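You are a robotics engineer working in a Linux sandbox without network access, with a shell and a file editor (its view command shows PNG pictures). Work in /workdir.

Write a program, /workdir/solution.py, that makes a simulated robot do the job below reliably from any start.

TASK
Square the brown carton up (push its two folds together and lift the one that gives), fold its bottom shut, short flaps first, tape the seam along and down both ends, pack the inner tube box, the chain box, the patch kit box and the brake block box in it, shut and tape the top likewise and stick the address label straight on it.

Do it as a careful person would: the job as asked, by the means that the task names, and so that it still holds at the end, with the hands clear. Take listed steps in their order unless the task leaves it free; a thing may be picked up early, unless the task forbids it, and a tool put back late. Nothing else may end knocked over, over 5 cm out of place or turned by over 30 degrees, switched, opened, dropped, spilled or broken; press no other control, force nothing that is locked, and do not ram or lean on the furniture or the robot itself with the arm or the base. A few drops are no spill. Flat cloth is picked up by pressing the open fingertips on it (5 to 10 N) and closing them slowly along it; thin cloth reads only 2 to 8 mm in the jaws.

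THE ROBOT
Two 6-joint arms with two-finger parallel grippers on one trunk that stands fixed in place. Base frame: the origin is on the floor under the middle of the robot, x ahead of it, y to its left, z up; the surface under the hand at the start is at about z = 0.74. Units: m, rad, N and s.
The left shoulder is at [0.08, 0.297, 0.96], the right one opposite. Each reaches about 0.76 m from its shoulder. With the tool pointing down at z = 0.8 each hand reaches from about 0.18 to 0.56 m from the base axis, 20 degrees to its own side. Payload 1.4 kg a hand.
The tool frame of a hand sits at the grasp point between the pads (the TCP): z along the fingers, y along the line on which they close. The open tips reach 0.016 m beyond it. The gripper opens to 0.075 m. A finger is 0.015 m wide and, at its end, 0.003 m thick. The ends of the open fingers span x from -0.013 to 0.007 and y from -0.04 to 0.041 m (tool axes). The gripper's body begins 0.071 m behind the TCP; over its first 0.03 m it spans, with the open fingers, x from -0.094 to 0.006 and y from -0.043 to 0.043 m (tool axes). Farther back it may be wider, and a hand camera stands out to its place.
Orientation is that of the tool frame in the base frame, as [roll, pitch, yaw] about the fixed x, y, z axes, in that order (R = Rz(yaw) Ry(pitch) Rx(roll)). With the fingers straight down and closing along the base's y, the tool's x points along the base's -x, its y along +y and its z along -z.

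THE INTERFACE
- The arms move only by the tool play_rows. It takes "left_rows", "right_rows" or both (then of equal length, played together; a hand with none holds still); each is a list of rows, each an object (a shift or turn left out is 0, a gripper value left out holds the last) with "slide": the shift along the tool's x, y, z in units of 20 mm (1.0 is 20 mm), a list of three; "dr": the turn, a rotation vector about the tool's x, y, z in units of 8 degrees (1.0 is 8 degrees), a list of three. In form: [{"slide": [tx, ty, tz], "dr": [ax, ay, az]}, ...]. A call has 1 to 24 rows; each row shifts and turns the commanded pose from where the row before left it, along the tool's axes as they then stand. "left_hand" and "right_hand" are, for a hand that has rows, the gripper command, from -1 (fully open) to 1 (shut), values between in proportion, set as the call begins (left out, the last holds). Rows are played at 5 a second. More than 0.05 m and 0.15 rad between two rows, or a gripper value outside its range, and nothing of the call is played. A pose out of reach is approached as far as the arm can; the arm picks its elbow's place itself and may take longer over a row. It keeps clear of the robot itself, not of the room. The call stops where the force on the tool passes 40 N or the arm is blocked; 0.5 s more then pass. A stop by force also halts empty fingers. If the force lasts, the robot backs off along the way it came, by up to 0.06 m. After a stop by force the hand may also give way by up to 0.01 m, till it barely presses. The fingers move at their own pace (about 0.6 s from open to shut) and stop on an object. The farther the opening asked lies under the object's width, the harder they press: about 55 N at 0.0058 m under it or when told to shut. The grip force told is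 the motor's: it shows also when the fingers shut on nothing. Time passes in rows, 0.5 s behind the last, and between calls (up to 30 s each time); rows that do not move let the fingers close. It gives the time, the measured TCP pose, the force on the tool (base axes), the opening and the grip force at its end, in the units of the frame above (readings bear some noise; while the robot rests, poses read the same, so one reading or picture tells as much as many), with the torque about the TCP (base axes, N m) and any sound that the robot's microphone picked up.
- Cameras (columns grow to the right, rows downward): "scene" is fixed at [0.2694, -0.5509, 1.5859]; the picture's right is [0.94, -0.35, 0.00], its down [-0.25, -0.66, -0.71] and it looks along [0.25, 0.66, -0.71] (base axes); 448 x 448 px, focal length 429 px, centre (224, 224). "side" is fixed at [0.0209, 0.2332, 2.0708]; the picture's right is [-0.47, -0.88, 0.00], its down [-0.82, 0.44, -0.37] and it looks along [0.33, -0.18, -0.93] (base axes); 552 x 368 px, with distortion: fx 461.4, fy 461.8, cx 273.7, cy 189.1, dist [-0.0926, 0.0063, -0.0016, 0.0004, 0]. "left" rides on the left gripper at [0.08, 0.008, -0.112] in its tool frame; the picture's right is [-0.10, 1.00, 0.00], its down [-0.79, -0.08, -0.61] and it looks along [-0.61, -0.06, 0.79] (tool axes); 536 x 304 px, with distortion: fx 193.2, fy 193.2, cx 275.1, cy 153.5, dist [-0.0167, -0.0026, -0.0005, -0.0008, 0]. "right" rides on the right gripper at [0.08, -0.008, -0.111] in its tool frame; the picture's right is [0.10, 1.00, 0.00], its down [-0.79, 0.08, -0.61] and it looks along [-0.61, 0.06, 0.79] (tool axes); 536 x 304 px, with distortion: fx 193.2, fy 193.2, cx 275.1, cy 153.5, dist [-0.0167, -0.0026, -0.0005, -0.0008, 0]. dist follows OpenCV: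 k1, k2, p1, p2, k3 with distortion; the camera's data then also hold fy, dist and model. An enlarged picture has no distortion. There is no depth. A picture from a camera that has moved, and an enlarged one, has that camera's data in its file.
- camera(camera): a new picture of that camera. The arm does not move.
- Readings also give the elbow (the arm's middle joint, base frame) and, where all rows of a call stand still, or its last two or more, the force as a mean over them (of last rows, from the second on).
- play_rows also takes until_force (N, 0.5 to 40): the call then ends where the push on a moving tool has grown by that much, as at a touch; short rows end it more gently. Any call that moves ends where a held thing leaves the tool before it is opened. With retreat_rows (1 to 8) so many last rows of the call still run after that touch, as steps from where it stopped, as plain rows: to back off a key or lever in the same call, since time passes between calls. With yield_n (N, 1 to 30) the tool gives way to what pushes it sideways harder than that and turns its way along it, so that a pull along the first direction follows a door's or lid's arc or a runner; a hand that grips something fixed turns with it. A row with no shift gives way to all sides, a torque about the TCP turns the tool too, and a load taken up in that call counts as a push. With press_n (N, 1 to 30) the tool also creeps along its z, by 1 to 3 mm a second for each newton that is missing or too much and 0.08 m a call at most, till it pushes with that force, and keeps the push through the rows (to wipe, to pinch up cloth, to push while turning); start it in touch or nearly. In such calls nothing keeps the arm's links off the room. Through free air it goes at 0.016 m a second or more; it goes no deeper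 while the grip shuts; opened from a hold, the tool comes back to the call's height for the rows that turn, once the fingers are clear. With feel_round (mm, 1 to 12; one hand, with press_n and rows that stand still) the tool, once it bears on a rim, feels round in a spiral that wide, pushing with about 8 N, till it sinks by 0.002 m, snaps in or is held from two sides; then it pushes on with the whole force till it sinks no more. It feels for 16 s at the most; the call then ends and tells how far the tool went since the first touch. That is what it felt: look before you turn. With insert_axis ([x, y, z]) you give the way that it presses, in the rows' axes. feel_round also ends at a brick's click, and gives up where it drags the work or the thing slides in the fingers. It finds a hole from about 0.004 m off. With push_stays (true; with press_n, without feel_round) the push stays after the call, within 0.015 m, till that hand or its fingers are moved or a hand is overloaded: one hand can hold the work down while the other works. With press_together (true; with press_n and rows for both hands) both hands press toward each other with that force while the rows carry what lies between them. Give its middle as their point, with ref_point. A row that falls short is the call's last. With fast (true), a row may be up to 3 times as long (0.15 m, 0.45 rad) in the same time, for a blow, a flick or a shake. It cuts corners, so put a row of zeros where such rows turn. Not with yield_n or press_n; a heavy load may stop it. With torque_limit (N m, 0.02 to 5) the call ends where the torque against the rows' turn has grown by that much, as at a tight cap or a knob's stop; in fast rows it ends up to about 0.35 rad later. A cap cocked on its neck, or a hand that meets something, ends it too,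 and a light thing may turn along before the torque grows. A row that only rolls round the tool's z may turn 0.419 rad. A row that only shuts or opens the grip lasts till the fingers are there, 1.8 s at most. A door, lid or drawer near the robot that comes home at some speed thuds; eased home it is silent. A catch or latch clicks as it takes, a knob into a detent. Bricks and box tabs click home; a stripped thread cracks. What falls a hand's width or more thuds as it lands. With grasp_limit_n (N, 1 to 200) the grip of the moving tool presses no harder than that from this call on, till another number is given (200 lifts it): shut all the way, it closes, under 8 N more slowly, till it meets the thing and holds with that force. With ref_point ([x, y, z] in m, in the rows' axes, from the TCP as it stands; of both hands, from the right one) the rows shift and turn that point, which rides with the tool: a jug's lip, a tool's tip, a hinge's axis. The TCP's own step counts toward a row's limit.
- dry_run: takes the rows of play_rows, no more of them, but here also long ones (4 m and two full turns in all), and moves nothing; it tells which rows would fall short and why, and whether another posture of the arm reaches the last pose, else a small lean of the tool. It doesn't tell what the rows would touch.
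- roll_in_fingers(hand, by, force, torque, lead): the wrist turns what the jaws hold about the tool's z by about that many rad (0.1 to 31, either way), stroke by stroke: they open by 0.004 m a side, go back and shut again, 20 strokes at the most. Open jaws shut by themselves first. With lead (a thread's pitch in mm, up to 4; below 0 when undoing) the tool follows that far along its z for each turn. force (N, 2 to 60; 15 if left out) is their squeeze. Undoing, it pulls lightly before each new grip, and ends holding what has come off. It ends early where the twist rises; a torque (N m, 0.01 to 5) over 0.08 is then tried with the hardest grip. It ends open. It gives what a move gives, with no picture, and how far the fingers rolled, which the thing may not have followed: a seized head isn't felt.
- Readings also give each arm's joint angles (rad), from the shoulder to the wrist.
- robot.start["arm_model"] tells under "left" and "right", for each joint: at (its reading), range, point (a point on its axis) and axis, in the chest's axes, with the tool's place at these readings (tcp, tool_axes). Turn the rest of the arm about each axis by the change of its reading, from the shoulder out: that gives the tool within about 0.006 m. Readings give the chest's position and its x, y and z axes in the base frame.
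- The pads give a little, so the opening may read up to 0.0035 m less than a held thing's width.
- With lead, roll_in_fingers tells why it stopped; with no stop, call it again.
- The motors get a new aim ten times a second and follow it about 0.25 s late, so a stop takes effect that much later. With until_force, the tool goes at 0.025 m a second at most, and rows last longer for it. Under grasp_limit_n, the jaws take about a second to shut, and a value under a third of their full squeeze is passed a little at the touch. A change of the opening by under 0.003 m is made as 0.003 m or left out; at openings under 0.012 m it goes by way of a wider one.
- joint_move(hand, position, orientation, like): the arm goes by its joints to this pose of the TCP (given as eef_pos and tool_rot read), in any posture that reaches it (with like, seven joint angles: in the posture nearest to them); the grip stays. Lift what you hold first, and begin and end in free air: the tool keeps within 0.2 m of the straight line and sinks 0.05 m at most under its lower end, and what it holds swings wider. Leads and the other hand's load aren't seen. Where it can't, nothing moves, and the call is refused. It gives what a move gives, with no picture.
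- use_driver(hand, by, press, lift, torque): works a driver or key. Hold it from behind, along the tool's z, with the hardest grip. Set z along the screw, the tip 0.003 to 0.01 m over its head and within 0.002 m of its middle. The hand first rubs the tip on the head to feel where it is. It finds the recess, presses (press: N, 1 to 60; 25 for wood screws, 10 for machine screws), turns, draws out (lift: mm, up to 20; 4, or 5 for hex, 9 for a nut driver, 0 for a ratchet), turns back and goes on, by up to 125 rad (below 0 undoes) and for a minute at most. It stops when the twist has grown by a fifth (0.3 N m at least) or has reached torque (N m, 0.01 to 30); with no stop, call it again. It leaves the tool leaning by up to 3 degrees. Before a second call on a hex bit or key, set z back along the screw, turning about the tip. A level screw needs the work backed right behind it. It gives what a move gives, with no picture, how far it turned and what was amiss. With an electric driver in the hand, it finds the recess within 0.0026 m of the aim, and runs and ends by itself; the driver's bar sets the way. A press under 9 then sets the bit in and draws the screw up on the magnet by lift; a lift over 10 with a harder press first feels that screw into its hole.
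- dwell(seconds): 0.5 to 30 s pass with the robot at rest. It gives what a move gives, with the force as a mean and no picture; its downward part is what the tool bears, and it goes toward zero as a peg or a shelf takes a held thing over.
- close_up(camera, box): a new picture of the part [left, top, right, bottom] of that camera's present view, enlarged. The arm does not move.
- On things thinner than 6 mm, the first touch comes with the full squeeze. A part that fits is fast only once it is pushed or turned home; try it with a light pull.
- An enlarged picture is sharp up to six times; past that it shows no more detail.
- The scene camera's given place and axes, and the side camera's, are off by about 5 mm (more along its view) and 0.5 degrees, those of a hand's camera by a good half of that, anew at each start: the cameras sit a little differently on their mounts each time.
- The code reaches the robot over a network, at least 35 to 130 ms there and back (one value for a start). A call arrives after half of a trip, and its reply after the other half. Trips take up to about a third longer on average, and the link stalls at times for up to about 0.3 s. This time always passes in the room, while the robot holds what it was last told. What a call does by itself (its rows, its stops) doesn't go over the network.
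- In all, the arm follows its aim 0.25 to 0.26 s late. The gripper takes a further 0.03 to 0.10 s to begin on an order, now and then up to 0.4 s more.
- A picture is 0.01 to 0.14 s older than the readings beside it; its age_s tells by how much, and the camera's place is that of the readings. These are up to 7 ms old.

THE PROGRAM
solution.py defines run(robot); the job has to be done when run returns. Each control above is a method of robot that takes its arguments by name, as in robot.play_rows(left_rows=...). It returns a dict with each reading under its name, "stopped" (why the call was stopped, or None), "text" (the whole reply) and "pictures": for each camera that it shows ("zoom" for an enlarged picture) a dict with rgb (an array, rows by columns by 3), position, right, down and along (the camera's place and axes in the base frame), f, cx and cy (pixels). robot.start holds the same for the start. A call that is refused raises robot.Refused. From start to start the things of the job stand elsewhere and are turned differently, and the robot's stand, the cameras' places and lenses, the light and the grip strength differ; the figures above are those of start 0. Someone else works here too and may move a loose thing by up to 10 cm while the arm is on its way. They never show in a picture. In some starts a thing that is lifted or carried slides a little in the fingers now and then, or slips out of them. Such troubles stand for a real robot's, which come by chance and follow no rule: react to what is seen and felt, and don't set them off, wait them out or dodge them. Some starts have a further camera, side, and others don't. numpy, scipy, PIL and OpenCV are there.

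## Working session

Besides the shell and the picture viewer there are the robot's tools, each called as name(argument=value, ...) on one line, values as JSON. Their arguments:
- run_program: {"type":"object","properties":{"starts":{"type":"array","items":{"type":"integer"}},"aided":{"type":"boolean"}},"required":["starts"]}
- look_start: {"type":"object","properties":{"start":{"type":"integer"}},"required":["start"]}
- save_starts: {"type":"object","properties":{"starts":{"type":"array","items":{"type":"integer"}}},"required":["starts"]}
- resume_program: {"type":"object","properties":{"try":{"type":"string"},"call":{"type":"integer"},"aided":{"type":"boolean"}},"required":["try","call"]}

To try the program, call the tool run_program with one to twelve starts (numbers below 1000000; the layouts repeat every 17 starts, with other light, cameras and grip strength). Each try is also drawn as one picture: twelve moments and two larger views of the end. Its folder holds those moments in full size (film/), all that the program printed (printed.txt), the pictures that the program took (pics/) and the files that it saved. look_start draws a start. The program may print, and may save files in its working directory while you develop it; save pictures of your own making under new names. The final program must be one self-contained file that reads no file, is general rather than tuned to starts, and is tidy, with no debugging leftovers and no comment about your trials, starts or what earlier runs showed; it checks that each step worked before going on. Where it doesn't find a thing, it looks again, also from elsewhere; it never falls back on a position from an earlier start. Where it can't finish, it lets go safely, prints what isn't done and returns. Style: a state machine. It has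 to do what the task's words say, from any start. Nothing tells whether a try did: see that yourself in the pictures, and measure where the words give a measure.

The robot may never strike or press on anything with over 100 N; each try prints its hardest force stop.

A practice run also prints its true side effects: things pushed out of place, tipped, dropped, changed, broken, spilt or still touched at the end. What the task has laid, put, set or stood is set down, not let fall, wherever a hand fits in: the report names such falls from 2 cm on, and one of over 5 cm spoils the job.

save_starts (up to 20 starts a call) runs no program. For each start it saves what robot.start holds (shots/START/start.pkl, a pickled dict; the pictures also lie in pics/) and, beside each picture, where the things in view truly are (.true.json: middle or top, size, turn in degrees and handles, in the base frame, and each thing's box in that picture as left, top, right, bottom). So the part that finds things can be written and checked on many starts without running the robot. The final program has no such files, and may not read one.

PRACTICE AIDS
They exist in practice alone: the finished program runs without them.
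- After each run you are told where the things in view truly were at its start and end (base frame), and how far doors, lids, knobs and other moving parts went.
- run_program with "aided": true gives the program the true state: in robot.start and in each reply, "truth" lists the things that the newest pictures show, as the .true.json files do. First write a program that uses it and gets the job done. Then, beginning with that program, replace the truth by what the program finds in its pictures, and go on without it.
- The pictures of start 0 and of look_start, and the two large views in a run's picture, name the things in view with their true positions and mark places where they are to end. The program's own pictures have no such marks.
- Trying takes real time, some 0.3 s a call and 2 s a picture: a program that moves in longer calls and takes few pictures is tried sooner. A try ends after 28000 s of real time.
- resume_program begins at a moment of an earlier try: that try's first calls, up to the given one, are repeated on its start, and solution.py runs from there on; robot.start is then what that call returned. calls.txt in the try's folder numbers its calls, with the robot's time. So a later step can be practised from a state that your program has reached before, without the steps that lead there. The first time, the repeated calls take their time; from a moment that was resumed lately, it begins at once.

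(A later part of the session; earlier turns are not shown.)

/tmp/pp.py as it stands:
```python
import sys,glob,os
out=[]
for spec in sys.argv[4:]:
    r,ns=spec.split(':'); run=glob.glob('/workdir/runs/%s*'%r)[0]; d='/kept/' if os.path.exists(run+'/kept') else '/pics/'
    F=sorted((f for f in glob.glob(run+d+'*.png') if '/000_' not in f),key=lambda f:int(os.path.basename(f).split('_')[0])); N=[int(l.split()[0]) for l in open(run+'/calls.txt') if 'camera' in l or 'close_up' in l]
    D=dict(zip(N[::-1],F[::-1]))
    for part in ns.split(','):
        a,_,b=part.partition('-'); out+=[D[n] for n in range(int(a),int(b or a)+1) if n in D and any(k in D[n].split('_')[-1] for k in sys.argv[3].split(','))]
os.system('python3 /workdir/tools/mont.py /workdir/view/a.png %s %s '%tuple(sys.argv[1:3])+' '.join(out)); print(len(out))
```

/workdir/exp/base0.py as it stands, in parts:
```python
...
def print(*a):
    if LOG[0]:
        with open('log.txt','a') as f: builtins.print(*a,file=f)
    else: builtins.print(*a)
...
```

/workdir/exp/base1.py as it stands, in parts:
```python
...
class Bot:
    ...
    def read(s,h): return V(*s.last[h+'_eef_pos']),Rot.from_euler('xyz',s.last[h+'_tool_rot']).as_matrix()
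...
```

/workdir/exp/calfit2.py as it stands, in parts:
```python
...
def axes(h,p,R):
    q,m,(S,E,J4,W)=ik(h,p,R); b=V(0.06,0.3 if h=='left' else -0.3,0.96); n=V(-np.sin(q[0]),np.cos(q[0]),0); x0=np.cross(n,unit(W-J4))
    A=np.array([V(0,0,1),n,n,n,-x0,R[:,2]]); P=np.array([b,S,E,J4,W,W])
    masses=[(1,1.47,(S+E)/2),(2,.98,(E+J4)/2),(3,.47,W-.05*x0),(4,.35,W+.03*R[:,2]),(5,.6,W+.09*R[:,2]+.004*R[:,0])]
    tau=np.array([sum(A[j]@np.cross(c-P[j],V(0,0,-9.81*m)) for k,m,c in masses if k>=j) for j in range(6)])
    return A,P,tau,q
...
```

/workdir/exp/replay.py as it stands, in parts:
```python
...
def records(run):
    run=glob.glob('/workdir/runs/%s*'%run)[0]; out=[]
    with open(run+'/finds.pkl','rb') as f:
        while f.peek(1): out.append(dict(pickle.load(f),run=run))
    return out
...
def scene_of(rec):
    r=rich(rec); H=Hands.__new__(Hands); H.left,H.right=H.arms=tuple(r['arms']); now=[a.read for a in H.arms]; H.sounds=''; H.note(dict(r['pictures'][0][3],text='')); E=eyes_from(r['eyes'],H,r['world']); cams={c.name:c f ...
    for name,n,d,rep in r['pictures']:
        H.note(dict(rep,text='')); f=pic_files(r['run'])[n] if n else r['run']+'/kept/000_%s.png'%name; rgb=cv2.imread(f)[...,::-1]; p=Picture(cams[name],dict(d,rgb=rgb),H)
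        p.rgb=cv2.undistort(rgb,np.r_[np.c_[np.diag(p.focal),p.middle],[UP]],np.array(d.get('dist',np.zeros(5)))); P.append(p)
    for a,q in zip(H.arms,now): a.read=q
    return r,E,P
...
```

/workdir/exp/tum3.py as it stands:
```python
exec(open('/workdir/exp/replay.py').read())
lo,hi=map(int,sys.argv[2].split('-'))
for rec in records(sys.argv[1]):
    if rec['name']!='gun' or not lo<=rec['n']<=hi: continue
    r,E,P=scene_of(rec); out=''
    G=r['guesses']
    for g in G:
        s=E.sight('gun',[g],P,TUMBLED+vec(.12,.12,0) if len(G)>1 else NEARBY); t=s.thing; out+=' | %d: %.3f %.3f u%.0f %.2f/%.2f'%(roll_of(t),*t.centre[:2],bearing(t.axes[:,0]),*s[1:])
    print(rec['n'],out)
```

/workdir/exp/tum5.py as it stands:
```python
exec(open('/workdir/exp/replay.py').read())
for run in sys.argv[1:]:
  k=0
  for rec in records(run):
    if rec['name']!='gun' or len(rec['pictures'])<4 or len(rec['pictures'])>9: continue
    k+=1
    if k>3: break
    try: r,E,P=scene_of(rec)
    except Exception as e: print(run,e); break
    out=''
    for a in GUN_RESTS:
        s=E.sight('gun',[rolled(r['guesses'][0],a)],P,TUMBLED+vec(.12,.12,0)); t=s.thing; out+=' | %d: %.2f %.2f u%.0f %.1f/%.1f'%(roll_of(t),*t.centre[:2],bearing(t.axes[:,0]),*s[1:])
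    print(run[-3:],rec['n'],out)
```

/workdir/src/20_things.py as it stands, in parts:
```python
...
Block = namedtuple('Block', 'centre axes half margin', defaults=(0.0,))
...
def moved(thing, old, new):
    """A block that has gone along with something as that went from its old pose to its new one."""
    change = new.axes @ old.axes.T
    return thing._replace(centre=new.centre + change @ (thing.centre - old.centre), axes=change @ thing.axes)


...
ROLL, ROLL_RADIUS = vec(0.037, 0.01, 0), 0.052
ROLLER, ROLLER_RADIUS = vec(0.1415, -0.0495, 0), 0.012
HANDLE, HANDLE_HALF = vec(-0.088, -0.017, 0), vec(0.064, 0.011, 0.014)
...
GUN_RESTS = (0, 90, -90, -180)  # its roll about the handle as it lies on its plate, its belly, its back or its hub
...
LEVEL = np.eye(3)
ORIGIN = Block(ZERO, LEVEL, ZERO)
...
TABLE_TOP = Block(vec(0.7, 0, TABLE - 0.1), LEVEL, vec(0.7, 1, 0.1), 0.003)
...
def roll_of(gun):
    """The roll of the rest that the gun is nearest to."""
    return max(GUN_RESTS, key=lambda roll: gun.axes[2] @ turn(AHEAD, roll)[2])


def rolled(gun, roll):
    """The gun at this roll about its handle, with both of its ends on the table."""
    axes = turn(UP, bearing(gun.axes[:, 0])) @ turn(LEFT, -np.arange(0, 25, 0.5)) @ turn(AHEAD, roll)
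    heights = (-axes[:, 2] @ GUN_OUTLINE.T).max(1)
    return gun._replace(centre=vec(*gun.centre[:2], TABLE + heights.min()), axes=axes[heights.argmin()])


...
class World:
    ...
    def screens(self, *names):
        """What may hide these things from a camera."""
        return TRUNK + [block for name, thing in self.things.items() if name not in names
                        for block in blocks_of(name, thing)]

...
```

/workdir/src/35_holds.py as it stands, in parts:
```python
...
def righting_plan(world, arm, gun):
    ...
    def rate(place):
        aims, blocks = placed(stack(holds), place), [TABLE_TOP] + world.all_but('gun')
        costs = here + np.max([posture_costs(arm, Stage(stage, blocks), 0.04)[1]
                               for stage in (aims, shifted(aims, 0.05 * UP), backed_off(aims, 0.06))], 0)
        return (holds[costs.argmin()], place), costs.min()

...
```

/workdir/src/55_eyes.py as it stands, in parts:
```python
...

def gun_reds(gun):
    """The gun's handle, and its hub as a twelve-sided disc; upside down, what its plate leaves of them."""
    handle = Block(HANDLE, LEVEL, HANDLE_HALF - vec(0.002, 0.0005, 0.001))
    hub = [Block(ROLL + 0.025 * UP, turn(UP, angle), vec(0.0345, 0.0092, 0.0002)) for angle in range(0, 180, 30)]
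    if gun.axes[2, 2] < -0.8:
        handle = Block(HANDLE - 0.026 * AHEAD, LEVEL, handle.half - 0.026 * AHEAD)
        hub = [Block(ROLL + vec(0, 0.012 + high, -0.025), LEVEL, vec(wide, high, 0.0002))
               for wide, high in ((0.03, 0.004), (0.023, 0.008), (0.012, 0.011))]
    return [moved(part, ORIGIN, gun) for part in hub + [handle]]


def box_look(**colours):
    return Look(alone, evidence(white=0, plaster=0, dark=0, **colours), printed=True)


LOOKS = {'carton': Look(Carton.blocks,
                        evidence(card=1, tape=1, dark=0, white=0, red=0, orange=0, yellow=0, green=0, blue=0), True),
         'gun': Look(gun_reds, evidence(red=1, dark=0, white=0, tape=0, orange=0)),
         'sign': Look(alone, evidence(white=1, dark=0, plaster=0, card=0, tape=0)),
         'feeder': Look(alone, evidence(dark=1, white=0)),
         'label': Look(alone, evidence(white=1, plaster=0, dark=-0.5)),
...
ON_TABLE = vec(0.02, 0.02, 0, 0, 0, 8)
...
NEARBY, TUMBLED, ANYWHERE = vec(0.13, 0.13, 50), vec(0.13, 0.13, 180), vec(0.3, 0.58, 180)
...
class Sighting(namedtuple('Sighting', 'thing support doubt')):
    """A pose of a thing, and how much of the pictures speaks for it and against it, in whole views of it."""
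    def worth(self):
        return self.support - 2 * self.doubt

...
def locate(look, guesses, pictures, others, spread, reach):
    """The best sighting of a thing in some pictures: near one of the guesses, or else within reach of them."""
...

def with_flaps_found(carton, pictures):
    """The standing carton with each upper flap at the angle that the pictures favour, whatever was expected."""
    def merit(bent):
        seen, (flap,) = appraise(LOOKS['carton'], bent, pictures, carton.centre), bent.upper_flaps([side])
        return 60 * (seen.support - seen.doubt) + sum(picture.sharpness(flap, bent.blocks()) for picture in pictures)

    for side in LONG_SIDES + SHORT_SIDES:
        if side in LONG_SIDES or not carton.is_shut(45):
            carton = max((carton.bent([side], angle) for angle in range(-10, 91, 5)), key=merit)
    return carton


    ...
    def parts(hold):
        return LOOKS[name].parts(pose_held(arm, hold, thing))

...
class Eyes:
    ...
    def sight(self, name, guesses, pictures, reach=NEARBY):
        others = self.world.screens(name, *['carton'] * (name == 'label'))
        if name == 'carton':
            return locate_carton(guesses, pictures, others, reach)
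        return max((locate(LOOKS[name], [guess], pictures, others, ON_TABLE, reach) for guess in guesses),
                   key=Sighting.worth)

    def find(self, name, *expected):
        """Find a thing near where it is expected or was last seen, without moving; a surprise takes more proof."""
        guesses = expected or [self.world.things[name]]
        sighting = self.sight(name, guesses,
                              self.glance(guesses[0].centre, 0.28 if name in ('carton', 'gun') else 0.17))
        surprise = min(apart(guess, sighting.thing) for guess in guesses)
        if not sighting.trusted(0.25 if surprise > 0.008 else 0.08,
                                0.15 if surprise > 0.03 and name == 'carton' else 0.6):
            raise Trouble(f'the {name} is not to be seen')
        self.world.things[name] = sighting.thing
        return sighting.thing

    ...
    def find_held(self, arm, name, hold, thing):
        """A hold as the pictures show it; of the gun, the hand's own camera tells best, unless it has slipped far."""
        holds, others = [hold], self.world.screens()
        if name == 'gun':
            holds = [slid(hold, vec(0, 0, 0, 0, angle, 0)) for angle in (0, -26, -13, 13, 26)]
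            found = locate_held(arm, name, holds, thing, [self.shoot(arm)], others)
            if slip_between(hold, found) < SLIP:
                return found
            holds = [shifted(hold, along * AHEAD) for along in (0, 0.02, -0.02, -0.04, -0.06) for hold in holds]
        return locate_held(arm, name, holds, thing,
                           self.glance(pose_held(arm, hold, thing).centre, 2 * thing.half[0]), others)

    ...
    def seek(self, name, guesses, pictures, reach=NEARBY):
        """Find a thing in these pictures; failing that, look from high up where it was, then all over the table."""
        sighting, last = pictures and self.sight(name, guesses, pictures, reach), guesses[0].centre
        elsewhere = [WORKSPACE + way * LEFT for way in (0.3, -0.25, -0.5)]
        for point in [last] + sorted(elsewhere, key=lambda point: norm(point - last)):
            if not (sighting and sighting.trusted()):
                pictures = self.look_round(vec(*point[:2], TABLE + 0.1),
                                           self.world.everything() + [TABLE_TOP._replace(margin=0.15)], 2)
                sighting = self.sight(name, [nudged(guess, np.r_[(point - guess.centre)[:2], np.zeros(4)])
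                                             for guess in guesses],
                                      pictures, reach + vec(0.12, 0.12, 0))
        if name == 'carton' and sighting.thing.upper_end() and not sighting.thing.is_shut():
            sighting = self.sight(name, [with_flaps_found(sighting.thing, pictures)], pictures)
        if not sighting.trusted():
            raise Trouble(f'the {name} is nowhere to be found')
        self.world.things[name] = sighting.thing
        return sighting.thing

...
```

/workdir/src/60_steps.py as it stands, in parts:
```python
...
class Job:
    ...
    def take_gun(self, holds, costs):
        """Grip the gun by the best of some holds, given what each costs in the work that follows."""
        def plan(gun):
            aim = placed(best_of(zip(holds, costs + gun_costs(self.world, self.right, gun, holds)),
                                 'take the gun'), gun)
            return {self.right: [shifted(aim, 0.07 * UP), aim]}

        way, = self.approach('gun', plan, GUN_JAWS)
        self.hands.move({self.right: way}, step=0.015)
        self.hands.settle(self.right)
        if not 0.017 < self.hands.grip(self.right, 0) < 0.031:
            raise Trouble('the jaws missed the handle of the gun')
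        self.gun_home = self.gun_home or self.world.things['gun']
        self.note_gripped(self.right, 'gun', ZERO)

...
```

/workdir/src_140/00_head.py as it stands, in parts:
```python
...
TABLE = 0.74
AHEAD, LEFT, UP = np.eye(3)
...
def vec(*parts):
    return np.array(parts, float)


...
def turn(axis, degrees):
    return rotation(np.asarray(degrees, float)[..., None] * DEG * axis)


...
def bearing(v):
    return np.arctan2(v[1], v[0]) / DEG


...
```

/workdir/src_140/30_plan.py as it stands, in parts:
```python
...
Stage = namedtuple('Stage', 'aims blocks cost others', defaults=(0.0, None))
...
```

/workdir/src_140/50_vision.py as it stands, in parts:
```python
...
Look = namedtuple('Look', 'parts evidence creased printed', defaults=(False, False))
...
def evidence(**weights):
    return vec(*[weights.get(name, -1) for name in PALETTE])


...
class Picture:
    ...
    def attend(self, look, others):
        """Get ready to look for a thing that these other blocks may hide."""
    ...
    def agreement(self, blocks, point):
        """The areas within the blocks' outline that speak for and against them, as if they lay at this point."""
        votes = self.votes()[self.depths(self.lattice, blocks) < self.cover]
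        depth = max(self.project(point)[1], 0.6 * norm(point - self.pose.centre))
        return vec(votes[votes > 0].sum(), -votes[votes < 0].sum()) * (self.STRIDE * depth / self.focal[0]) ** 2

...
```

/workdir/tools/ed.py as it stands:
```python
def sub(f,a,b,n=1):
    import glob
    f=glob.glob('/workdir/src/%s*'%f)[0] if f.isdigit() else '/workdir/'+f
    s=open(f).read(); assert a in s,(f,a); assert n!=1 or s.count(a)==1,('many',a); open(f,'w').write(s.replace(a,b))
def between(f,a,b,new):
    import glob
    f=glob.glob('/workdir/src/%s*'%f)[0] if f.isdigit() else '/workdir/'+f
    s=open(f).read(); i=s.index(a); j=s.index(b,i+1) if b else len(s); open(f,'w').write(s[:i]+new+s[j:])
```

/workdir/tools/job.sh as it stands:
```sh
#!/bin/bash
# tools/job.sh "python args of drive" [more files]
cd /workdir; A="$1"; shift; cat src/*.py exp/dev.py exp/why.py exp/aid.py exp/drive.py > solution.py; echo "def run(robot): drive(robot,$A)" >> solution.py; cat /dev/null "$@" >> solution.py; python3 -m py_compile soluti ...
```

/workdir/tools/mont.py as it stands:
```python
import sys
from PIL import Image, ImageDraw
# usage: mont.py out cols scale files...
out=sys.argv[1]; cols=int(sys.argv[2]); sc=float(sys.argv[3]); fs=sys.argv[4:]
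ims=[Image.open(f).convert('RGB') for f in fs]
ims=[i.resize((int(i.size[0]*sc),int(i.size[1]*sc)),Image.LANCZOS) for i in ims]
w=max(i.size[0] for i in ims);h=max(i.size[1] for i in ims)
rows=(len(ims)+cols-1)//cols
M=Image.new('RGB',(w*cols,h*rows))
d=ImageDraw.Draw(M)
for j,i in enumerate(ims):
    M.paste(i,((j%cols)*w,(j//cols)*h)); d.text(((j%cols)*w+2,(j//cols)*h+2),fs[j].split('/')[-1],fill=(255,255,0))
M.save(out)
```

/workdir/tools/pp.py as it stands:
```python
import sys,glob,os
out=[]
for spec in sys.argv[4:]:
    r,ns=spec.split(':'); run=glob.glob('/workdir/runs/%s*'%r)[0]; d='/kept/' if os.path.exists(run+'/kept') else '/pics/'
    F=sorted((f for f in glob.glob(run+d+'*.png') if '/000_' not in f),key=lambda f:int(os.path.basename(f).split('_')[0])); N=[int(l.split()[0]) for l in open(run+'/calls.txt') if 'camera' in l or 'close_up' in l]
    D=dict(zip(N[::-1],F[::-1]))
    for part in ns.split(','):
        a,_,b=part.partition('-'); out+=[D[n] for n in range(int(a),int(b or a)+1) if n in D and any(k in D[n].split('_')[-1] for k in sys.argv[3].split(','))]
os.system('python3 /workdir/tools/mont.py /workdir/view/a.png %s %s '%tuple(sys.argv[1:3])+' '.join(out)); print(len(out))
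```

```bash
cd /workdir; cut -c1-170 runs/143_start192/log.txt | head -50
```

```text
=== #299 retrieve_gun t=489 cpu=0 
#319 seek_gun gun [ 0.318 -0.559  0.769] 122 | off 582 rsrs 2.30/0.88 2s  
#333 seek_gun gun [ 0.307 -0.555  0.769] 118 | off 327 rsrs 3.00/0.62 2s  
=== #333 right_gun t=571 cpu=5 
#341 take_gun gun [ 0.301 -0.575  0.769] 116 | off 24 slr 0.31/0.03 0s +5 -6 +1 yaw-1.4 <<<<10
#346 take_gun gun [ 0.3   -0.57   0.769] 116 | off 5 slr 1.22/0.02 0s +3 -1 +2 yaw-1.4 
   felt 16.5
=== #367 retrieve_gun t=612 cpu=7 
#386 seek_gun gun [ 0.312 -0.5    0.769] -145 | off 359 rsrs 2.41/0.78 2s  
#401 seek_gun gun [ 0.318 -0.5    0.769] -143 | off 321 rsrs 1.96/0.80 2s  
=== #401 right_gun t=697 cpu=14 
#410 take_gun gun [ 0.226 -0.482  0.769] -160 | off 123 slr 0.68/0.00 0s -121 -25 -20 yaw+4.2 <<<<132
#416 take_gun gun [ 0.268 -0.441  0.769] -150 | off 76 slr 1.67/0.09 0s -14 +27 -20 yaw-5.2 <<<<44
#424 take_gun gun [ 0.307 -0.427  0.769] -125 | off 86 slr 0.98/0.54 0s -11 +4 -20 yaw+4.4 <<<<30
#429 take_gun gun [ 0.345 -0.401  0.769] -101 | off 87 slr 0.64/0.52 0s -6 -4 -20 yaw+3.9 <<<<27
PRINT right_gun: the gun is not to be seen
TROUBLE the gun is not to be seen #429 ['right_gun:2552', 'take_gun:2506', 'approach:2391', 'find:2179']
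l [ 0.381 -0.028  0.917] err [-5 -2 -5] dq [0.  1.6 0.7 5.6 4.4 0.9] F [  0.5   2.3 -11.9] w 0.0452
r [ 0.356 -0.387  0.839] err [1 0 0] dq [ 0.1  0.1 -0.   0.8  1.4 -0.6] F [ 0.3  1.6 -0.1] w 0.0550
=== #429 take_stock t=721 cpu=17 
#460 take_stock carton 0.394 -0.088 0.871 u90 z-1.00 th88 T0=-7 B0=88 B1=53 B2=88 B3=53 | off 22 lslr 16.50/0.24 1s -3 +1 -1 yaw+0.5 th-0 T0+6 
#460 take_stock carton 0.394 -0.088 0.871 u90 z-1.00 th88 B0=88 B1=53 B2=88 B3=53 | off 0 lslr 16.48/0.25 0s -3 +1 -1 yaw+0.4 th-0 T0+3 
#460 take_stock inner tube box [0.326 0.159 0.761] -45 | off 3 lslr 3.83/0.02 0s -5 +3 +0 yaw+0.8 
#460 take_stock chain box [0.315 0.292 0.755] 26 | off 1 lslr 2.55/0.32 1s -9 +10 +0 yaw+1.5 <<<<15
#460 take_stock patch kit box [0.44  0.124 0.752] -42 | off 1 lslr 1.29/0.16 1s -6 +2 +0 yaw+0.0 
#460 take_stock brake block box [0.464 0.217 0.755] -113 | off 1 lslr 4.29/0.40 1s -5 +4 +0 yaw+0.9 
=== #460 retrieve_gun t=801 cpu=23 
#487 seek_gun gun [ 0.353 -0.397  0.788] -102 | off 215 lslr 4.95/0.30 4s +2 -1 -1 yaw+3.1 
#514 seek_gun gun [ 0.347 -0.395  0.788] -106 | off 182 lslr 10.03/0.27 5s -4 +1 -1 yaw-0.9 
=== #514 right_gun t=945 cpu=37 
#520 take_gun gun [ 0.35  -0.392  0.788] -104 | off 7 sr 1.61/0.01 0s -1 +4 -1 yaw+0.6 
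PRINT right_gun: the jaws missed the handle of the gun
TROUBLE the jaws missed the handle of the gun #525 ['right_gun:2552', 'take_gun:2510']
l [0.263 0.301 1.192] err [-2  1  0] dq [ 0.1 -0.2  0.4  0.4  0.1  0.3] F [ 0.2  0.3 -0.9] w 0.0452
r [ 0.367 -0.332  0.782] err [ 2  0 -1] dq [ 0.2  0.  -0.  -0.3  0.4 -0.4] F [ 0.3  0.5 -0.1] w 0.0340
=== #525 take_stock t=965 cpu=38 
#552 take_stock carton 0.394 -0.088 0.871 u90 z-1.00 th88 B0=88 B1=53 B2=88 B3=53 | off 1 lslr 15.97/0.28 1s -3 +0 -1 yaw+0.5 th-0  
#552 take_stock carton 0.394 -0.088 0.871 u90 z-1.00 th88 B0=88 B1=53 B2=88 B3=53 | off 0 lslr 15.96/0.28 0s -3 +0 -1 yaw+0.5 th-0  
#552 take_stock inner tube box [0.327 0.159 0.761] -45 | off 2 lslr 2.48/0.02 0s -4 +3 +0 yaw+1.2 
#552 take_stock chain box [0.317 0.285 0.755] 28 | off 8 lslr 3.90/0.53 1s -7 +3 +0 yaw+2.5 <<<<12
#552 take_stock patch kit box [0.439 0.123 0.752] -41 | off 4 lslr 1.20/0.22 1s -7 +1 +0 yaw+1.5 <<<<9
#552 take_stock brake block box [0.464 0.217 0.755] -113 | off 1 lslr 3.60/0.22 1s -5 +4 +0 yaw+1.0 <<<<8
=== #552 retrieve_gun t=1023 cpu=44 
#579 seek_gun gun [ 0.346 -0.396  0.788] -105 | off 180 lslr 9.66/0.21 5s -4 +0 -1 yaw-1.0 
=== #579 right_gun t=1094 cpu=50 
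#586 take_gun gun [ 0.35  -0.391  0.788] -103 | off 8 sr 0.58/0.01 0s -0 +5 -1 yaw+0.7 
PRINT right_gun: the jaws missed the handle of the gun
TROUBLE the jaws missed the handle of the gun #591 ['right_gun:2552', 'take_gun:2510']
l [0.263 0.301 1.192] err [-2  2  0] dq [ 0.3 -0.2  0.3  0.4 -0.1  0.8] F [-0.1  0.3 -0.6] w 0.0452
r [ 0.367 -0.33   0.784] err [3 1 1] dq [-0.1  0.  -0.2 -0.4 -0.3  0.4] F [ 0.2 -0.5  0.2] w 0.0340
```

```bash
cd /workdir; cp -rl runs/143_start192/pics runs/143_start192/kept; python3 tools/pp.py 3 0.8 right 143_start192:367-429,520; OMP_NUM_THREADS=1 python3 exp/tum3.py 143_start192 380-402
```

```text
9
386  | 0: 0.359 -0.478 u-172 1.06/1.96 | 90: 0.443 -0.433 u-145 1.63/0.80 | -90: 0.351 -0.464 u-160 1.91/0.63 | -180: 0.312 -0.500 u-145 2.41/0.78
401  | 0: 0.376 -0.472 u21 1.17/2.19 | 90: 0.429 -0.441 u-148 1.20/0.62 | -90: 0.301 -0.508 u-155 0.88/1.35 | -180: 0.318 -0.500 u-143 1.96/0.80
```

View /workdir/view/a.png

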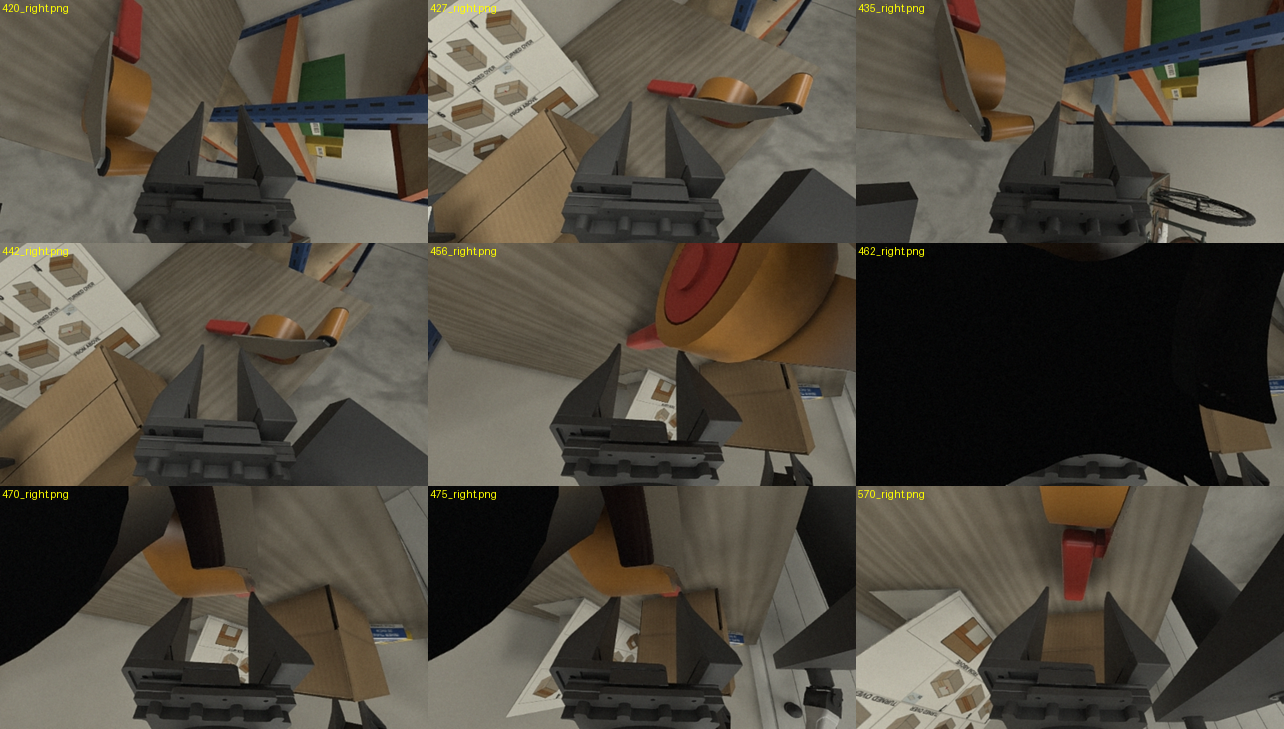

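```bash
cd /workdir; sed -n 1,14p src/50_vision.py; sed -n 36,163p src/50_vision.py; sed -n 190,240p src/50_vision.py
```

```text
# ---------------------------------------------------------------- pictures

# Colours as (warmth, greenness, lightness); the first two count from the card's, the last from the table's.
PALETTE = {'card': (0, 0, 0.1), 'wood': (-0.23, -0.02, 0), 'plaster': (-0.35, -0.04, 0.25),
           'white': (-0.42, -0.05, 0.7), 'dark': (-0.42, -0.05, -0.6), 'blue': (-1.05, -0.09, -0.1),
           'green': (-0.45, 0.33, 0), 'yellow': (0.5, 0.32, 0), 'red': (0.4, -0.37, 0),
           'tape': (0.42, 0.06, 0), 'orange': (0.72, -0.03, 0.1)}

Look = namedtuple('Look', 'parts evidence creased printed', defaults=(False, False))
Look.__doc__ = "How a thing shows: its blocks at a pose, and how much each colour speaks for it."
Edges = namedtuple('Edges', 'index pixels across share')
Edges.__doc__ = 'Which edge points of a model were found, where, and what share of its outline they make up.'


        centre, axes, half = map(np.float32, (block.centre[:, None], block.axes.T, block.half[:, None]))
        slope = 1 / (axes @ rays + 1e-12)
        middle, spread = axes @ (centre - origins) * slope, half * np.abs(slope)
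        enter, leave = (middle - spread).max(0), (middle + spread).min(0)
        nearest = np.where((enter > 0) & (enter < leave), np.minimum(enter, nearest), nearest)
    return nearest.reshape(shape)


@lru_cache(maxsize=None)
def edge_pattern(half):
    """Points on the longer edges of a block, each followed by the direction of its edge."""
    rows, spacing = [], np.clip(max(half) / 8, 0.006, 0.03)
    for axis in np.flatnonzero(np.array(half) > 0.004):
        count = int(np.ceil(2 * half[axis] / spacing))
        points = np.stack(grid((2 * np.arange(count) + 1) / count - 1, (-1, 1), (-1, 1)), -1)
        rows += [[*point, *LEVEL[axis]] for point in np.roll(points, axis, 1) * half]
    return np.array(rows)


def edges_of(blocks):
    patterns = [(block, edge_pattern(tuple(block.half))) for block in blocks]
    return (np.vstack([block.centre + pattern[:, :3] @ block.axes.T for block, pattern in patterns]),
            np.vstack([pattern[:, 3:] @ block.axes.T for block, pattern in patterns]))


def pose_in(data):
    return Block(vec(*data['position']), axes_from(vec(*data['along']), vec(*data['right'])), ZERO)


class Camera:
    """The scene camera, or the one on an arm's hand."""

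    def __init__(self, name, data, arm=None):
        self.name, self.arm = name, arm
        self.mount = arm and moved(pose_in(data), Block(*arm.chain(arm.read)[:2], ZERO), ORIGIN)
        self.error = np.zeros(6)    # shift and turn on its mount
        self.tint = None


class Picture:
    """A picture, where it was taken from, and what of it the arms hide."""

    STRIDE = 4

    def __init__(self, camera, data, hands):
        self.camera, arm = camera, camera.arm
        self.focal, self.middle = vec(data['f'], data.get('fy', data['f'])), vec(data['cx'], data['cy']) - 0.5
        lens = np.r_[np.c_[np.diag(self.focal), self.middle], [UP]]
        self.colours = colours_of(cv2.undistort(data['rgb'], lens, np.array(data.get('dist', np.zeros(5)))))
        self.size = vec(*self.colours.shape[1::-1])
        self.given = pose_in(data)
        self.reading = arm and arm.joints(*moved(ORIGIN, camera.mount, self.given)[:2])
        self.place()
        self.lattice = np.stack(grid(*(np.arange(0, size, self.STRIDE) for size in self.size)), -1)
        self.arms = self.arm_depths(hands)
        self.shares = self.image = self.outline = self.cover = None

    def place(self):
        """Work out the camera's true pose from the present calibration."""
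        camera, pose = self.camera, self.given
        if camera.arm:
            pose = moved(camera.mount, ORIGIN, Block(*camera.arm.aim_of(camera.arm.true_joints(self.reading))[:3]))
        self.pose = moved(Block(camera.error[:3], rotation(camera.error[3:]), ZERO), ORIGIN, pose)

    def project(self, points):
        local = (points - self.pose.centre) @ self.pose.axes
        return self.middle + self.focal * local[..., :2] / np.maximum(local[..., 2:], 1e-3), local[..., 2]

    def rays(self, pixels):
        return ((pixels - self.middle) / self.focal) @ self.pose.axes[:, :2].T + self.pose.axes[:, 2]

    def depths(self, pixels, blocks):
        return depths(self.pose.centre, self.rays(pixels), blocks)

    def arm_depths(self, hands):
        rays, nearest = self.rays(self.lattice), np.full(len(self.lattice), 9.0)
        length = norm(rays)
        for arm in hands.arms:
            centres, radii = arm.spheres(arm.true_joints(arm.read), hands.width(arm))
            for centre, radius in zip(centres - self.pose.centre, radii + 0.005):
                along = rays @ centre / length
                inside = radius ** 2 - centre @ centre + along ** 2
                enter = (along - np.sqrt(np.abs(inside))) / length
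                nearest = np.where((inside > 0) & (enter > 0.02), np.minimum(enter, nearest), nearest)
        return nearest

    def attend(self, look, others):
        """Get ready to look for a thing that these other blocks may hide."""
        if self.shares is None:
            colours = self.colours - np.float32(self.camera.tint)
            colours[..., 2] -= np.median(np.r_[colours[np.abs(colours[..., 0] + 0.17) < 0.13][::7, 2], 4.6])
            colours = np.moveaxis(colours, -1, 0)
            gaps = np.stack([sum((weight * (part - value)) ** 2
                                 for part, value, weight in zip(colours, colour, (1, 1.5, 0.2)))
                             for colour in PALETTE.values()])
            likeness = (gaps + 1e-4) ** -2
            self.shares = np.uint8(likeness * (255 / likeness.sum(0)) + 0.5)
        self.image = self.outline = np.tensordot(np.float32(look.evidence / 255), self.shares, 1)
        if look.printed:
            self.outline = self.image + np.float32(0.6 / 255) * self.shares[list(PALETTE).index('white')]
        self.cover = np.minimum(self.arms, self.depths(self.lattice, others))

    def shows(self, pixels, depth):
        cell = np.clip(np.rint(pixels / self.STRIDE), 0, (self.size - 1) // self.STRIDE).astype(int)
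        cover = self.cover.reshape(int(np.ceil(self.size[0] / self.STRIDE)), -1)[cell[..., 0], cell[..., 1]]
        return (depth > 0.02) & (depth < cover) & np.all((pixels > 1) & (pixels < self.size - 2), -1)

    @staticmethod
    def sample(image, pixels):
        return cv2.remap(image, np.float32(pixels), None, cv2.INTER_LINEAR, borderMode=cv2.BORDER_REPLICATE)

    def evidence_at(self, points):
        pixels, depth = self.project(points)
        return self.sample(self.image, pixels) * self.shows(pixels, depth)

    def votes(self):
        return self.image[::self.STRIDE, ::self.STRIDE].T.ravel()

    def explained(self, blocks, centre, moves, count=60):
        """For each shift and turn of the blocks, the share of the pixels of their colour that they cover."""
        pixels = self.lattice[(self.votes() > 0.6) & (self.cover > self.project(centre)[1])]
        if len(pixels) < count:
            return 0
        back = turn(UP, moves[:, 2])
        rays = self.rays(np.random.default_rng(0).choice(pixels, count)) @ back
        origins = centre + (self.pose.centre - centre - moves[:, None] * vec(1, 1, 0)) @ back
        return np.isfinite(depths(origins + 0 * rays, rays, blocks)).mean(1)

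    def match(self, blocks, reach, creased):
        """Find the blocks' edges in the picture, within a reach (in metres) of where they should be."""
        index, pixels, depth, along, across = self.edges_in_view(*edges_of(blocks), blocks)
        if not len(index):
            return Edges(index, pixels, across, 0)
        before, behind = (np.isfinite(self.depths(pixels + side * across, blocks)) for side in (-1, 1))
        outward, radius = before * 1.0 - behind, np.maximum(reach * self.focal[0] / depth, 3.5)
        places = np.linspace(-1.4, 1.4, 43)
        lines = pixels[:, None] + (radius[:, None] * places)[..., None] * across[:, None]
        offsets = places[:, None] - places[6:-6]
        kernel = -offsets * np.exp(-(offsets / 0.22) ** 2)
        kernel /= np.abs(kernel).sum(0) / 2

        def steps(image):
            return np.mean([self.sample(image, lines + side * along[:, None]) for side in (-1.5, 0, 1.5)], 0) @ kernel

        light = np.tanh(np.abs(steps(self.colours[..., 2])) / 0.25)
        strength = np.maximum(outward[:, None] * steps(self.outline), 0) * (0.6 + light)
        strength += light * (outward == 0)[:, None] * (creased and reach < 0.013)
        best = np.argmax(strength * (1 - 0.4 * places[6:-6] ** 2), 1)
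        near = strength ** 4 * (np.abs(np.arange(31) - best[:, None]) <= 2) + 1e-12
        found = (strength[np.arange(len(best)), best] > 0.3) & (best > 0) & (best < 30)
        pixels = pixels + (radius * (near @ places[6:-6]) / near.sum(1))[:, None] * across
        return Edges(index[found], pixels[found], (across * depth[:, None] / self.focal[0])[found],
                     np.count_nonzero(outward[found]) / (np.count_nonzero(outward) + 5))


def fit(model, spread, pictures, reaches, creased):
    """The parameters at which the edges of a model's blocks lie on those in the pictures.

    The spread tells how far each parameter is likely to be from zero.
    """
    x, moves = np.zeros(np.count_nonzero(spread)), np.diag(spread)[spread > 0]

    def misses(x):
        points = edges_of(model(x @ moves))[0]
        return np.concatenate([dot(picture.project(points[edges.index])[0] - edges.pixels, edges.across)
                               for picture, edges in zip(pictures, found)])

    for reach in reaches:
        blocks = model(x @ moves)
        found = [picture.match(blocks, reach, creased) for picture in pictures]
        miss, step = misses(x), 0 * x
        slopes = np.array([(misses(x + 0.01 * way) - miss) / 0.01 for way in np.eye(len(x))])
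        for scale in reach * vec(1, 0.5, 0.25, 0.25, 0.25):
            weight = 0.25 / (scale ** 2 + (miss + step @ slopes) ** 2)
            step = np.linalg.solve(slopes * weight @ slopes.T + np.eye(len(x)), -slopes * weight @ miss - x)
        x = x + step
    return x @ moves
```

```bash
cd /workdir; cd tools; python3 - <<'EOF'
from ed import *
between('55','''def gun_reds(gun):''','''def box_look(''','''def gun_reds(gun):
    """The gun's handle, and its hub as a twelve-sided disc; of a tumbled gun, what its plate leaves of them."""
    handle = Block(HANDLE, LEVEL, HANDLE_HALF - vec(0.002, 0.0005, 0.001))
    hub = [Block(ROLL + 0.025 * UP, turn(UP, angle), vec(0.0345, 0.0092, 0.0002)) for angle in range(0, 180, 30)]
    if roll_of(gun) and gun.centre[2] < TABLE + 0.06:
        hidden, sides = (0.006, (-1, 1)) if roll_of(gun) % 180 else (0.026, (-1,))
        handle = Block(HANDLE - hidden * AHEAD, LEVEL, handle.half + vec(-hidden, 0, 0.003))
        hub = [Block(ROLL + vec(0, 0.012 + high, 0.025 * side), LEVEL, vec(wide, high, 0.0002))
               for side in sides for wide, high in ((0.03, 0.004), (0.023, 0.008), (0.012, 0.011))]
    return [moved(part, ORIGIN, gun) for part in hub + [handle]]


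''')
sub('55','''        return max((locate(LOOKS[name], [guess], pictures, others, ON_TABLE, reach) for guess in guesses),
                   key=Sighting.worth)
''','''        return max((locate(LOOKS[name], [guess], pictures, others, ON_TABLE, reach) for guess in guesses),
                   key=lambda sighting: sighting.worth() * max(map(face_area, LOOKS[name].parts(sighting.thing))))
''')
sub('60','< 0.031:','< 0.038:')
sub('35','Stage(stage, blocks), 0.04)[1]','Stage(stage, blocks), 0.046)[1]')
EOF
cd ..; sed -i 's/\*s\[1:\])/*(np.array(s[1:])*max(map(face_area,gun_reds(t)))\/.00322))/' exp/tum3.py exp/tum5.py; export OMP_NUM_THREADS=1; (python3 exp/tum3.py 142_start192 300-460; python3 exp/tum3.py 143_start192 380-402;python3 exp/tum3.py 143_start192 480-590) > /tmp/a.txt & python3 exp/tum5.py 141_start199 141_start186 141_start200 134_start157 131_start148; wait; cat /tmp/a.txt
```

```text
199 241  | 0: 0.37 -0.48 u27 2.8/0.0 | 90: 0.32 -0.46 u138 0.8/0.4 | -90: 0.36 -0.48 u33 1.0/0.3 | -180: 0.30 -0.52 u-163 0.8/0.0
199 283  | 0: 0.37 -0.48 u27 4.5/0.1 | 90: 0.38 -0.49 u39 3.4/0.5 | -90: 0.36 -0.48 u37 2.0/0.5 | -180: 0.37 -0.49 u38 1.7/0.4
199 860  | 0: 0.51 -0.37 u136 1.0/1.0 | 90: 0.52 -0.38 u146 0.7/0.2 | -90: 0.53 -0.38 u141 0.6/0.1 | -180: 0.53 -0.43 u174 0.5/0.6
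186 292  | 0: 0.49 -0.49 u34 3.0/0.0 | 90: 0.54 -0.55 u-98 1.3/0.5 | -90: 0.50 -0.55 u-112 1.4/0.2 | -180: 0.53 -0.57 u-87 1.1/0.0
186 348  | 0: 0.49 -0.49 u36 4.1/0.1 | 90: 0.52 -0.56 u-109 1.3/0.3 | -90: 0.51 -0.49 u39 1.0/0.2 | -180: 0.49 -0.58 u-107 1.1/0.0
186 492  | 0: 0.50 -0.49 u33 8.8/0.1 | 90: 0.52 -0.50 u43 3.6/0.7 | -90: 0.51 -0.48 u46 3.6/0.7 | -180: 0.47 -0.54 u-136 3.0/0.3
200 563  | 0: 0.33 -0.54 u23 2.4/0.1 | 90: 0.31 -0.51 u67 0.6/0.3 | -90: 0.31 -0.54 u36 0.4/0.0 | -180: 0.33 -0.54 u39 0.3/0.0
157 401  | 0: 0.38 -0.55 u12 1.7/0.0 | 90: 0.41 -0.49 u96 0.2/0.1 | -90: 0.38 -0.50 u119 0.5/0.0 | -180: 0.38 -0.56 u40 0.1/0.0
157 848  | 0: 0.39 -0.56 u21 4.0/0.1 | 90: 0.34 -0.55 u-167 1.3/0.4 | -90: 0.40 -0.56 u23 1.0/0.4 | -180: 0.36 -0.60 u-137 1.0/0.2
148 299  | 0: 0.35 -0.51 u22 2.7/0.0 | 90: 0.33 -0.50 u168 1.1/0.3 | -90: 0.35 -0.51 u22 0.6/0.2 | -180: 0.27 -0.53 u-159 1.0/0.1
148 395  | 0: 0.35 -0.51 u21 0.5/0.1 | 90: 0.36 -0.49 u136 0.3/0.1 | -90: 0.35 -0.53 u25 0.3/0.1 | -180: 0.30 -0.46 u164 0.5/0.1
148 513  | 0: 0.35 -0.52 u21 5.3/0.4 | 90: 0.35 -0.50 u44 1.8/0.9 | -90: 0.37 -0.52 u28 1.7/0.9 | -180: 0.30 -0.56 u-149 1.7/0.1
319  | 0: 0.283 -0.512 u-27 0.41/1.57 | 90: 0.296 -0.522 u112 0.42/0.45 | -90: 0.315 -0.574 u112 0.95/0.58 | -180: 0.317 -0.562 u122 1.37/0.59
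333  | 0: 0.338 -0.485 u-148 0.86/0.83 | 90: 0.346 -0.588 u-62 0.59/0.70 | -90: 0.337 -0.601 u-75 0.75/0.58 | -180: 0.303 -0.554 u118 2.22/0.07
347  | 0: 0.305 -0.571 u93 1.34/2.18 | 90: 0.282 -0.560 u113 0.67/0.70 | -90: 0.357 -0.784 u-74 0.73/0.59 | -180: 0.298 -0.561 u116 1.79/0.20
356  | -180: 0.295 -0.584 u114 0.23/0.02
402  | 0: 0.298 -0.581 u95 1.01/0.61 | 90: 0.322 -0.503 u76 0.43/0.74 | -90: 0.305 -0.593 u99 0.59/0.32 | -180: 0.291 -0.579 u114 1.84/0.25
406  | -180: 0.291 -0.582 u112 0.11/0.02
446  | 0: 0.297 -0.581 u95 1.39/0.95 | 90: 0.289 -0.594 u115 0.46/0.64 | -90: 0.290 -0.594 u111 0.68/0.42 | -180: 0.290 -0.576 u114 2.22/0.07
453  | -180: 0.293 -0.580 u111 0.11/0.02
386  | 0: 0.359 -0.478 u-172 1.06/1.96 | 90: 0.351 -0.470 u-164 1.71/0.95 | -90: 0.339 -0.459 u-165 1.94/0.42 | -180: 0.312 -0.499 u-144 1.51/0.49
401  | 0: 0.376 -0.472 u21 1.17/2.19 | 90: 0.496 -0.404 u30 1.22/0.71 | -90: 0.339 -0.458 u-166 1.30/0.51 | -180: 0.319 -0.499 u-143 1.20/0.44
487  | 0: 0.369 -0.303 u-135 4.95/6.31 | 90: 0.403 -0.225 u67 3.97/1.79 | -90: 0.346 -0.406 u-104 5.09/0.98 | -180: 0.406 -0.225 u76 3.41/0.82
514  | 0: 0.366 -0.396 u-103 7.95/1.62 | 90: 0.364 -0.396 u-99 8.18/1.73 | -90: 0.347 -0.395 u-106 8.99/0.90 | -180: 0.402 -0.208 u83 5.75/0.26
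520  | -90: 0.348 -0.406 u-104 1.82/0.04
579  | 0: 0.363 -0.396 u-103 7.54/1.93 | 90: 0.347 -0.393 u-103 7.81/1.88 | -90: 0.347 -0.394 u-105 8.66/0.60 | -180: 0.399 -0.205 u84 5.94/0.17
586  | -90: 0.347 -0.405 u-104 1.80/0.03
```

```bash
cd /workdir; cat > exp/tum6.py <<'EOF'
exec(open('/workdir/exp/replay.py').read())
def browns(gun):
    parts=[Block(ROLL,turn(UP,a),vec(.05,.0134,.024)) for a in range(0,180,30)]+[Block(ROLLER,LEVEL,vec(.012,.012,.024))]
    return [moved(p,ORIGIN,gun) for p in parts]
BR=Look(browns,evidence(tape=1,orange=1,card=1,red=1,dark=0,white=0,plaster=0))
for spec in sys.argv[1:]:
  run,ns,true=spec.split(':')
  for rec in records(run):
    if rec['name']!='gun' or str(rec['n']) not in ns.split(','): continue
    r,E,P=scene_of(rec); out=''; S=[]
    for a in GUN_RESTS:
        s=E.sight('gun',[rolled(r['guesses'][0],a)],P,TUMBLED+vec(.12,.12,0)); t=s.thing; red=np.array(s[1:])*max(map(face_area,gun_reds(t)))/.00322
        for p in P: p.attend(BR,E.world.screens('gun'))
        b=sum(p.agreement(browns(t),r['guesses'][0].centre) for p in P)/.00322; S.append(red[0]-2*red[1]+b[0]-b[1])
        out+=' |%s%.2f %.2f u%.0f %.1f/%.1f %.1f/%.1f'%('*' if a==int(true) else ' ',*t.centre[:2],bearing(t.axes[:,0]),*red,*b)
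    i=GUN_RESTS.index(int(true)); print(run[-3:],rec['n'],'%+.1f'%(S[i]-max(S[:i]+S[i+1:])),out)
EOF
export OMP_NUM_THREADS=1; python3 exp/tum6.py 142_start192:319,333,347,402:-180 143_start192:386,401,487,514:-90 > /tmp/a.txt & python3 exp/tum6.py 141_start199:241,283:0 141_start199:860,874,945:-90 141_start186:292:0 131_start148:299,395:0 134_start157:401:0; wait; cat /tmp/a.txt
```

```text
199 241 +3.4  |*0.37 -0.48 u27 2.8/0.0 2.6/0.0 | 0.32 -0.46 u138 0.8/0.4 1.3/3.3 | 0.36 -0.48 u33 1.0/0.3 2.5/0.8 | 0.30 -0.52 u-163 0.8/0.0 1.0/1.6
199 283 +3.9  |*0.37 -0.48 u27 4.5/0.1 3.2/0.0 | 0.38 -0.49 u39 3.4/0.5 2.2/1.0 | 0.36 -0.48 u37 2.0/0.5 3.3/1.2 | 0.37 -0.49 u38 1.7/0.4 2.5/0.4
199 860 +0.3  | 0.51 -0.37 u136 1.0/1.0 4.6/4.9 | 0.52 -0.38 u146 0.7/0.2 6.8/0.8 |*0.53 -0.38 u141 0.6/0.1 7.3/1.2 | 0.53 -0.43 u174 0.5/0.6 1.6/4.3
199 874 +0.1  | 0.51 -0.37 u136 1.1/0.9 4.6/4.8 | 0.53 -0.38 u145 0.7/0.2 6.8/0.7 |*0.53 -0.38 u141 0.6/0.1 7.2/1.3 | 0.52 -0.41 u171 0.6/0.4 2.5/4.0
199 945 +2.8  | 0.51 -0.37 u134 1.6/1.9 8.7/10.3 | 0.53 -0.38 u147 1.1/0.6 11.7/2.6 |*0.53 -0.38 u140 1.2/0.2 12.6/1.6 | 0.53 -0.42 u168 1.2/0.9 4.8/7.1
186 292 +7.8  |*0.49 -0.49 u34 3.0/0.0 5.9/0.2 | 0.54 -0.55 u-98 1.3/0.5 0.0/0.9 | 0.50 -0.55 u-112 1.4/0.2 0.0/0.3 | 0.53 -0.57 u-87 1.1/0.0 0.0/0.1
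148 299 +6.0  |*0.35 -0.51 u22 2.7/0.0 4.4/0.2 | 0.33 -0.50 u168 1.1/0.3 1.5/1.8 | 0.35 -0.51 u22 0.6/0.2 3.5/2.7 | 0.27 -0.53 u-159 1.0/0.1 0.1/1.3
148 395 +2.4  |*0.35 -0.51 u21 0.5/0.1 2.6/0.0 | 0.36 -0.49 u136 0.3/0.1 0.7/0.4 | 0.35 -0.53 u25 0.3/0.1 0.9/0.6 | 0.30 -0.46 u164 0.5/0.1 0.0/0.2
157 401 +2.8  |*0.38 -0.55 u12 1.7/0.0 3.2/0.2 | 0.41 -0.49 u96 0.2/0.1 2.8/2.4 | 0.38 -0.50 u119 0.5/0.0 0.9/1.2 | 0.38 -0.56 u40 0.1/0.0 3.2/1.5
192 319 +3.2  | 0.28 -0.51 u-27 0.4/1.6 2.3/1.9 | 0.30 -0.52 u112 0.4/0.5 1.4/1.6 | 0.32 -0.57 u112 0.9/0.6 0.4/0.7 |*0.32 -0.56 u122 1.4/0.6 2.6/0.1
192 333 +3.8  | 0.34 -0.49 u-148 0.9/0.8 3.4/1.4 | 0.35 -0.59 u-62 0.6/0.7 0.1/3.2 | 0.34 -0.60 u-75 0.8/0.6 1.0/2.1 |*0.30 -0.55 u118 2.2/0.1 3.2/0.4
192 347 +4.0  | 0.30 -0.57 u93 1.3/2.2 2.6/0.5 | 0.28 -0.56 u113 0.7/0.7 1.3/1.4 | 0.36 -0.78 u-74 0.7/0.6 0.0/0.0 |*0.30 -0.56 u116 1.8/0.2 2.9/0.8
192 402 +2.3  | 0.30 -0.58 u95 1.0/0.6 3.1/0.3 | 0.32 -0.50 u76 0.4/0.7 1.0/4.8 | 0.31 -0.59 u99 0.6/0.3 2.3/1.5 |*0.29 -0.58 u114 1.8/0.2 3.7/0.2
192 386 +1.0  | 0.36 -0.48 u-172 1.1/2.0 3.9/2.6 | 0.35 -0.47 u-164 1.7/1.0 4.3/2.6 |*0.34 -0.46 u-165 1.9/0.4 4.5/3.1 | 0.31 -0.50 u-144 1.5/0.5 3.7/3.2
192 401 +1.1  | 0.38 -0.47 u21 1.2/2.2 2.1/3.5 | 0.50 -0.40 u30 1.2/0.7 0.0/3.4 |*0.34 -0.46 u-166 1.3/0.5 4.0/3.7 | 0.32 -0.50 u-143 1.2/0.4 2.7/3.5
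192 487 +6.3  | 0.37 -0.30 u-135 4.9/6.3 6.9/13.6 | 0.40 -0.23 u67 4.0/1.8 2.2/1.3 |*0.35 -0.41 u-104 5.1/1.0 8.3/3.9 | 0.41 -0.23 u76 3.4/0.8 1.3/2.4
192 514 +3.8  | 0.37 -0.40 u-103 8.0/1.6 7.8/5.4 | 0.36 -0.40 u-99 8.2/1.7 8.9/3.9 |*0.35 -0.39 u-106 9.0/0.9 10.7/4.3 | 0.40 -0.21 u83 5.7/0.3 1.5/3.3
```

```bash
cd /workdir; cd tools; python3 - <<'EOF'
from ed import *
sub('55','''def box_look(''','''def gun_browns(gun):
    """The gun's roll of tape and its roller."""
    roll = [Block(ROLL, turn(UP, angle), vec(0.05, 0.0134, 0.024)) for angle in range(0, 180, 30)]
    return [moved(part, ORIGIN, gun) for part in roll + [Block(ROLLER, LEVEL, vec(0.012, 0.012, 0.024))]]


def box_look(''')
sub('55','''         'sign': Look(''','''         'tape': Look(gun_browns, evidence(tape=1, orange=1, card=1, red=1, dark=0, white=0, plaster=0)),
         'sign': Look(''')
sub('55','''def with_flaps_found(''','''def locate_gun(guesses, pictures, others, reach):
    """The gun is placed by its red parts; its tape helps to tell which of the guesses has it the right way up."""
    def merit(sighting):
        support, doubt = sum(picture.agreement(gun_browns(sighting.thing), guesses[0].centre) for picture in pictures)
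        return sighting.worth() * max(map(face_area, gun_reds(sighting.thing))) + support - doubt

    sightings = [locate(LOOKS['gun'], [guess], pictures, others, ON_TABLE, reach) for guess in guesses]
    for picture in pictures:
        picture.attend(LOOKS['tape'], others)
    return max(sightings, key=merit)


def with_flaps_found(''')
between('55','''        return max((locate(LOOKS[name], [guess]''','''    def find(self, name''','''        if name == 'gun':
            return locate_gun(guesses, pictures, others, reach)
        return locate(LOOKS[name], guesses, pictures, others, ON_TABLE, reach)

''')
sub('55','[TABLE_TOP._replace(margin=0.15)], 2)','[TABLE_TOP._replace(margin=0.15)], 3)')
EOF
cd ..; tools/job.sh "'/workdir/runs/141_start192/state299.pkl',until='tape',troubles=1"
```

```text
(no output)
```

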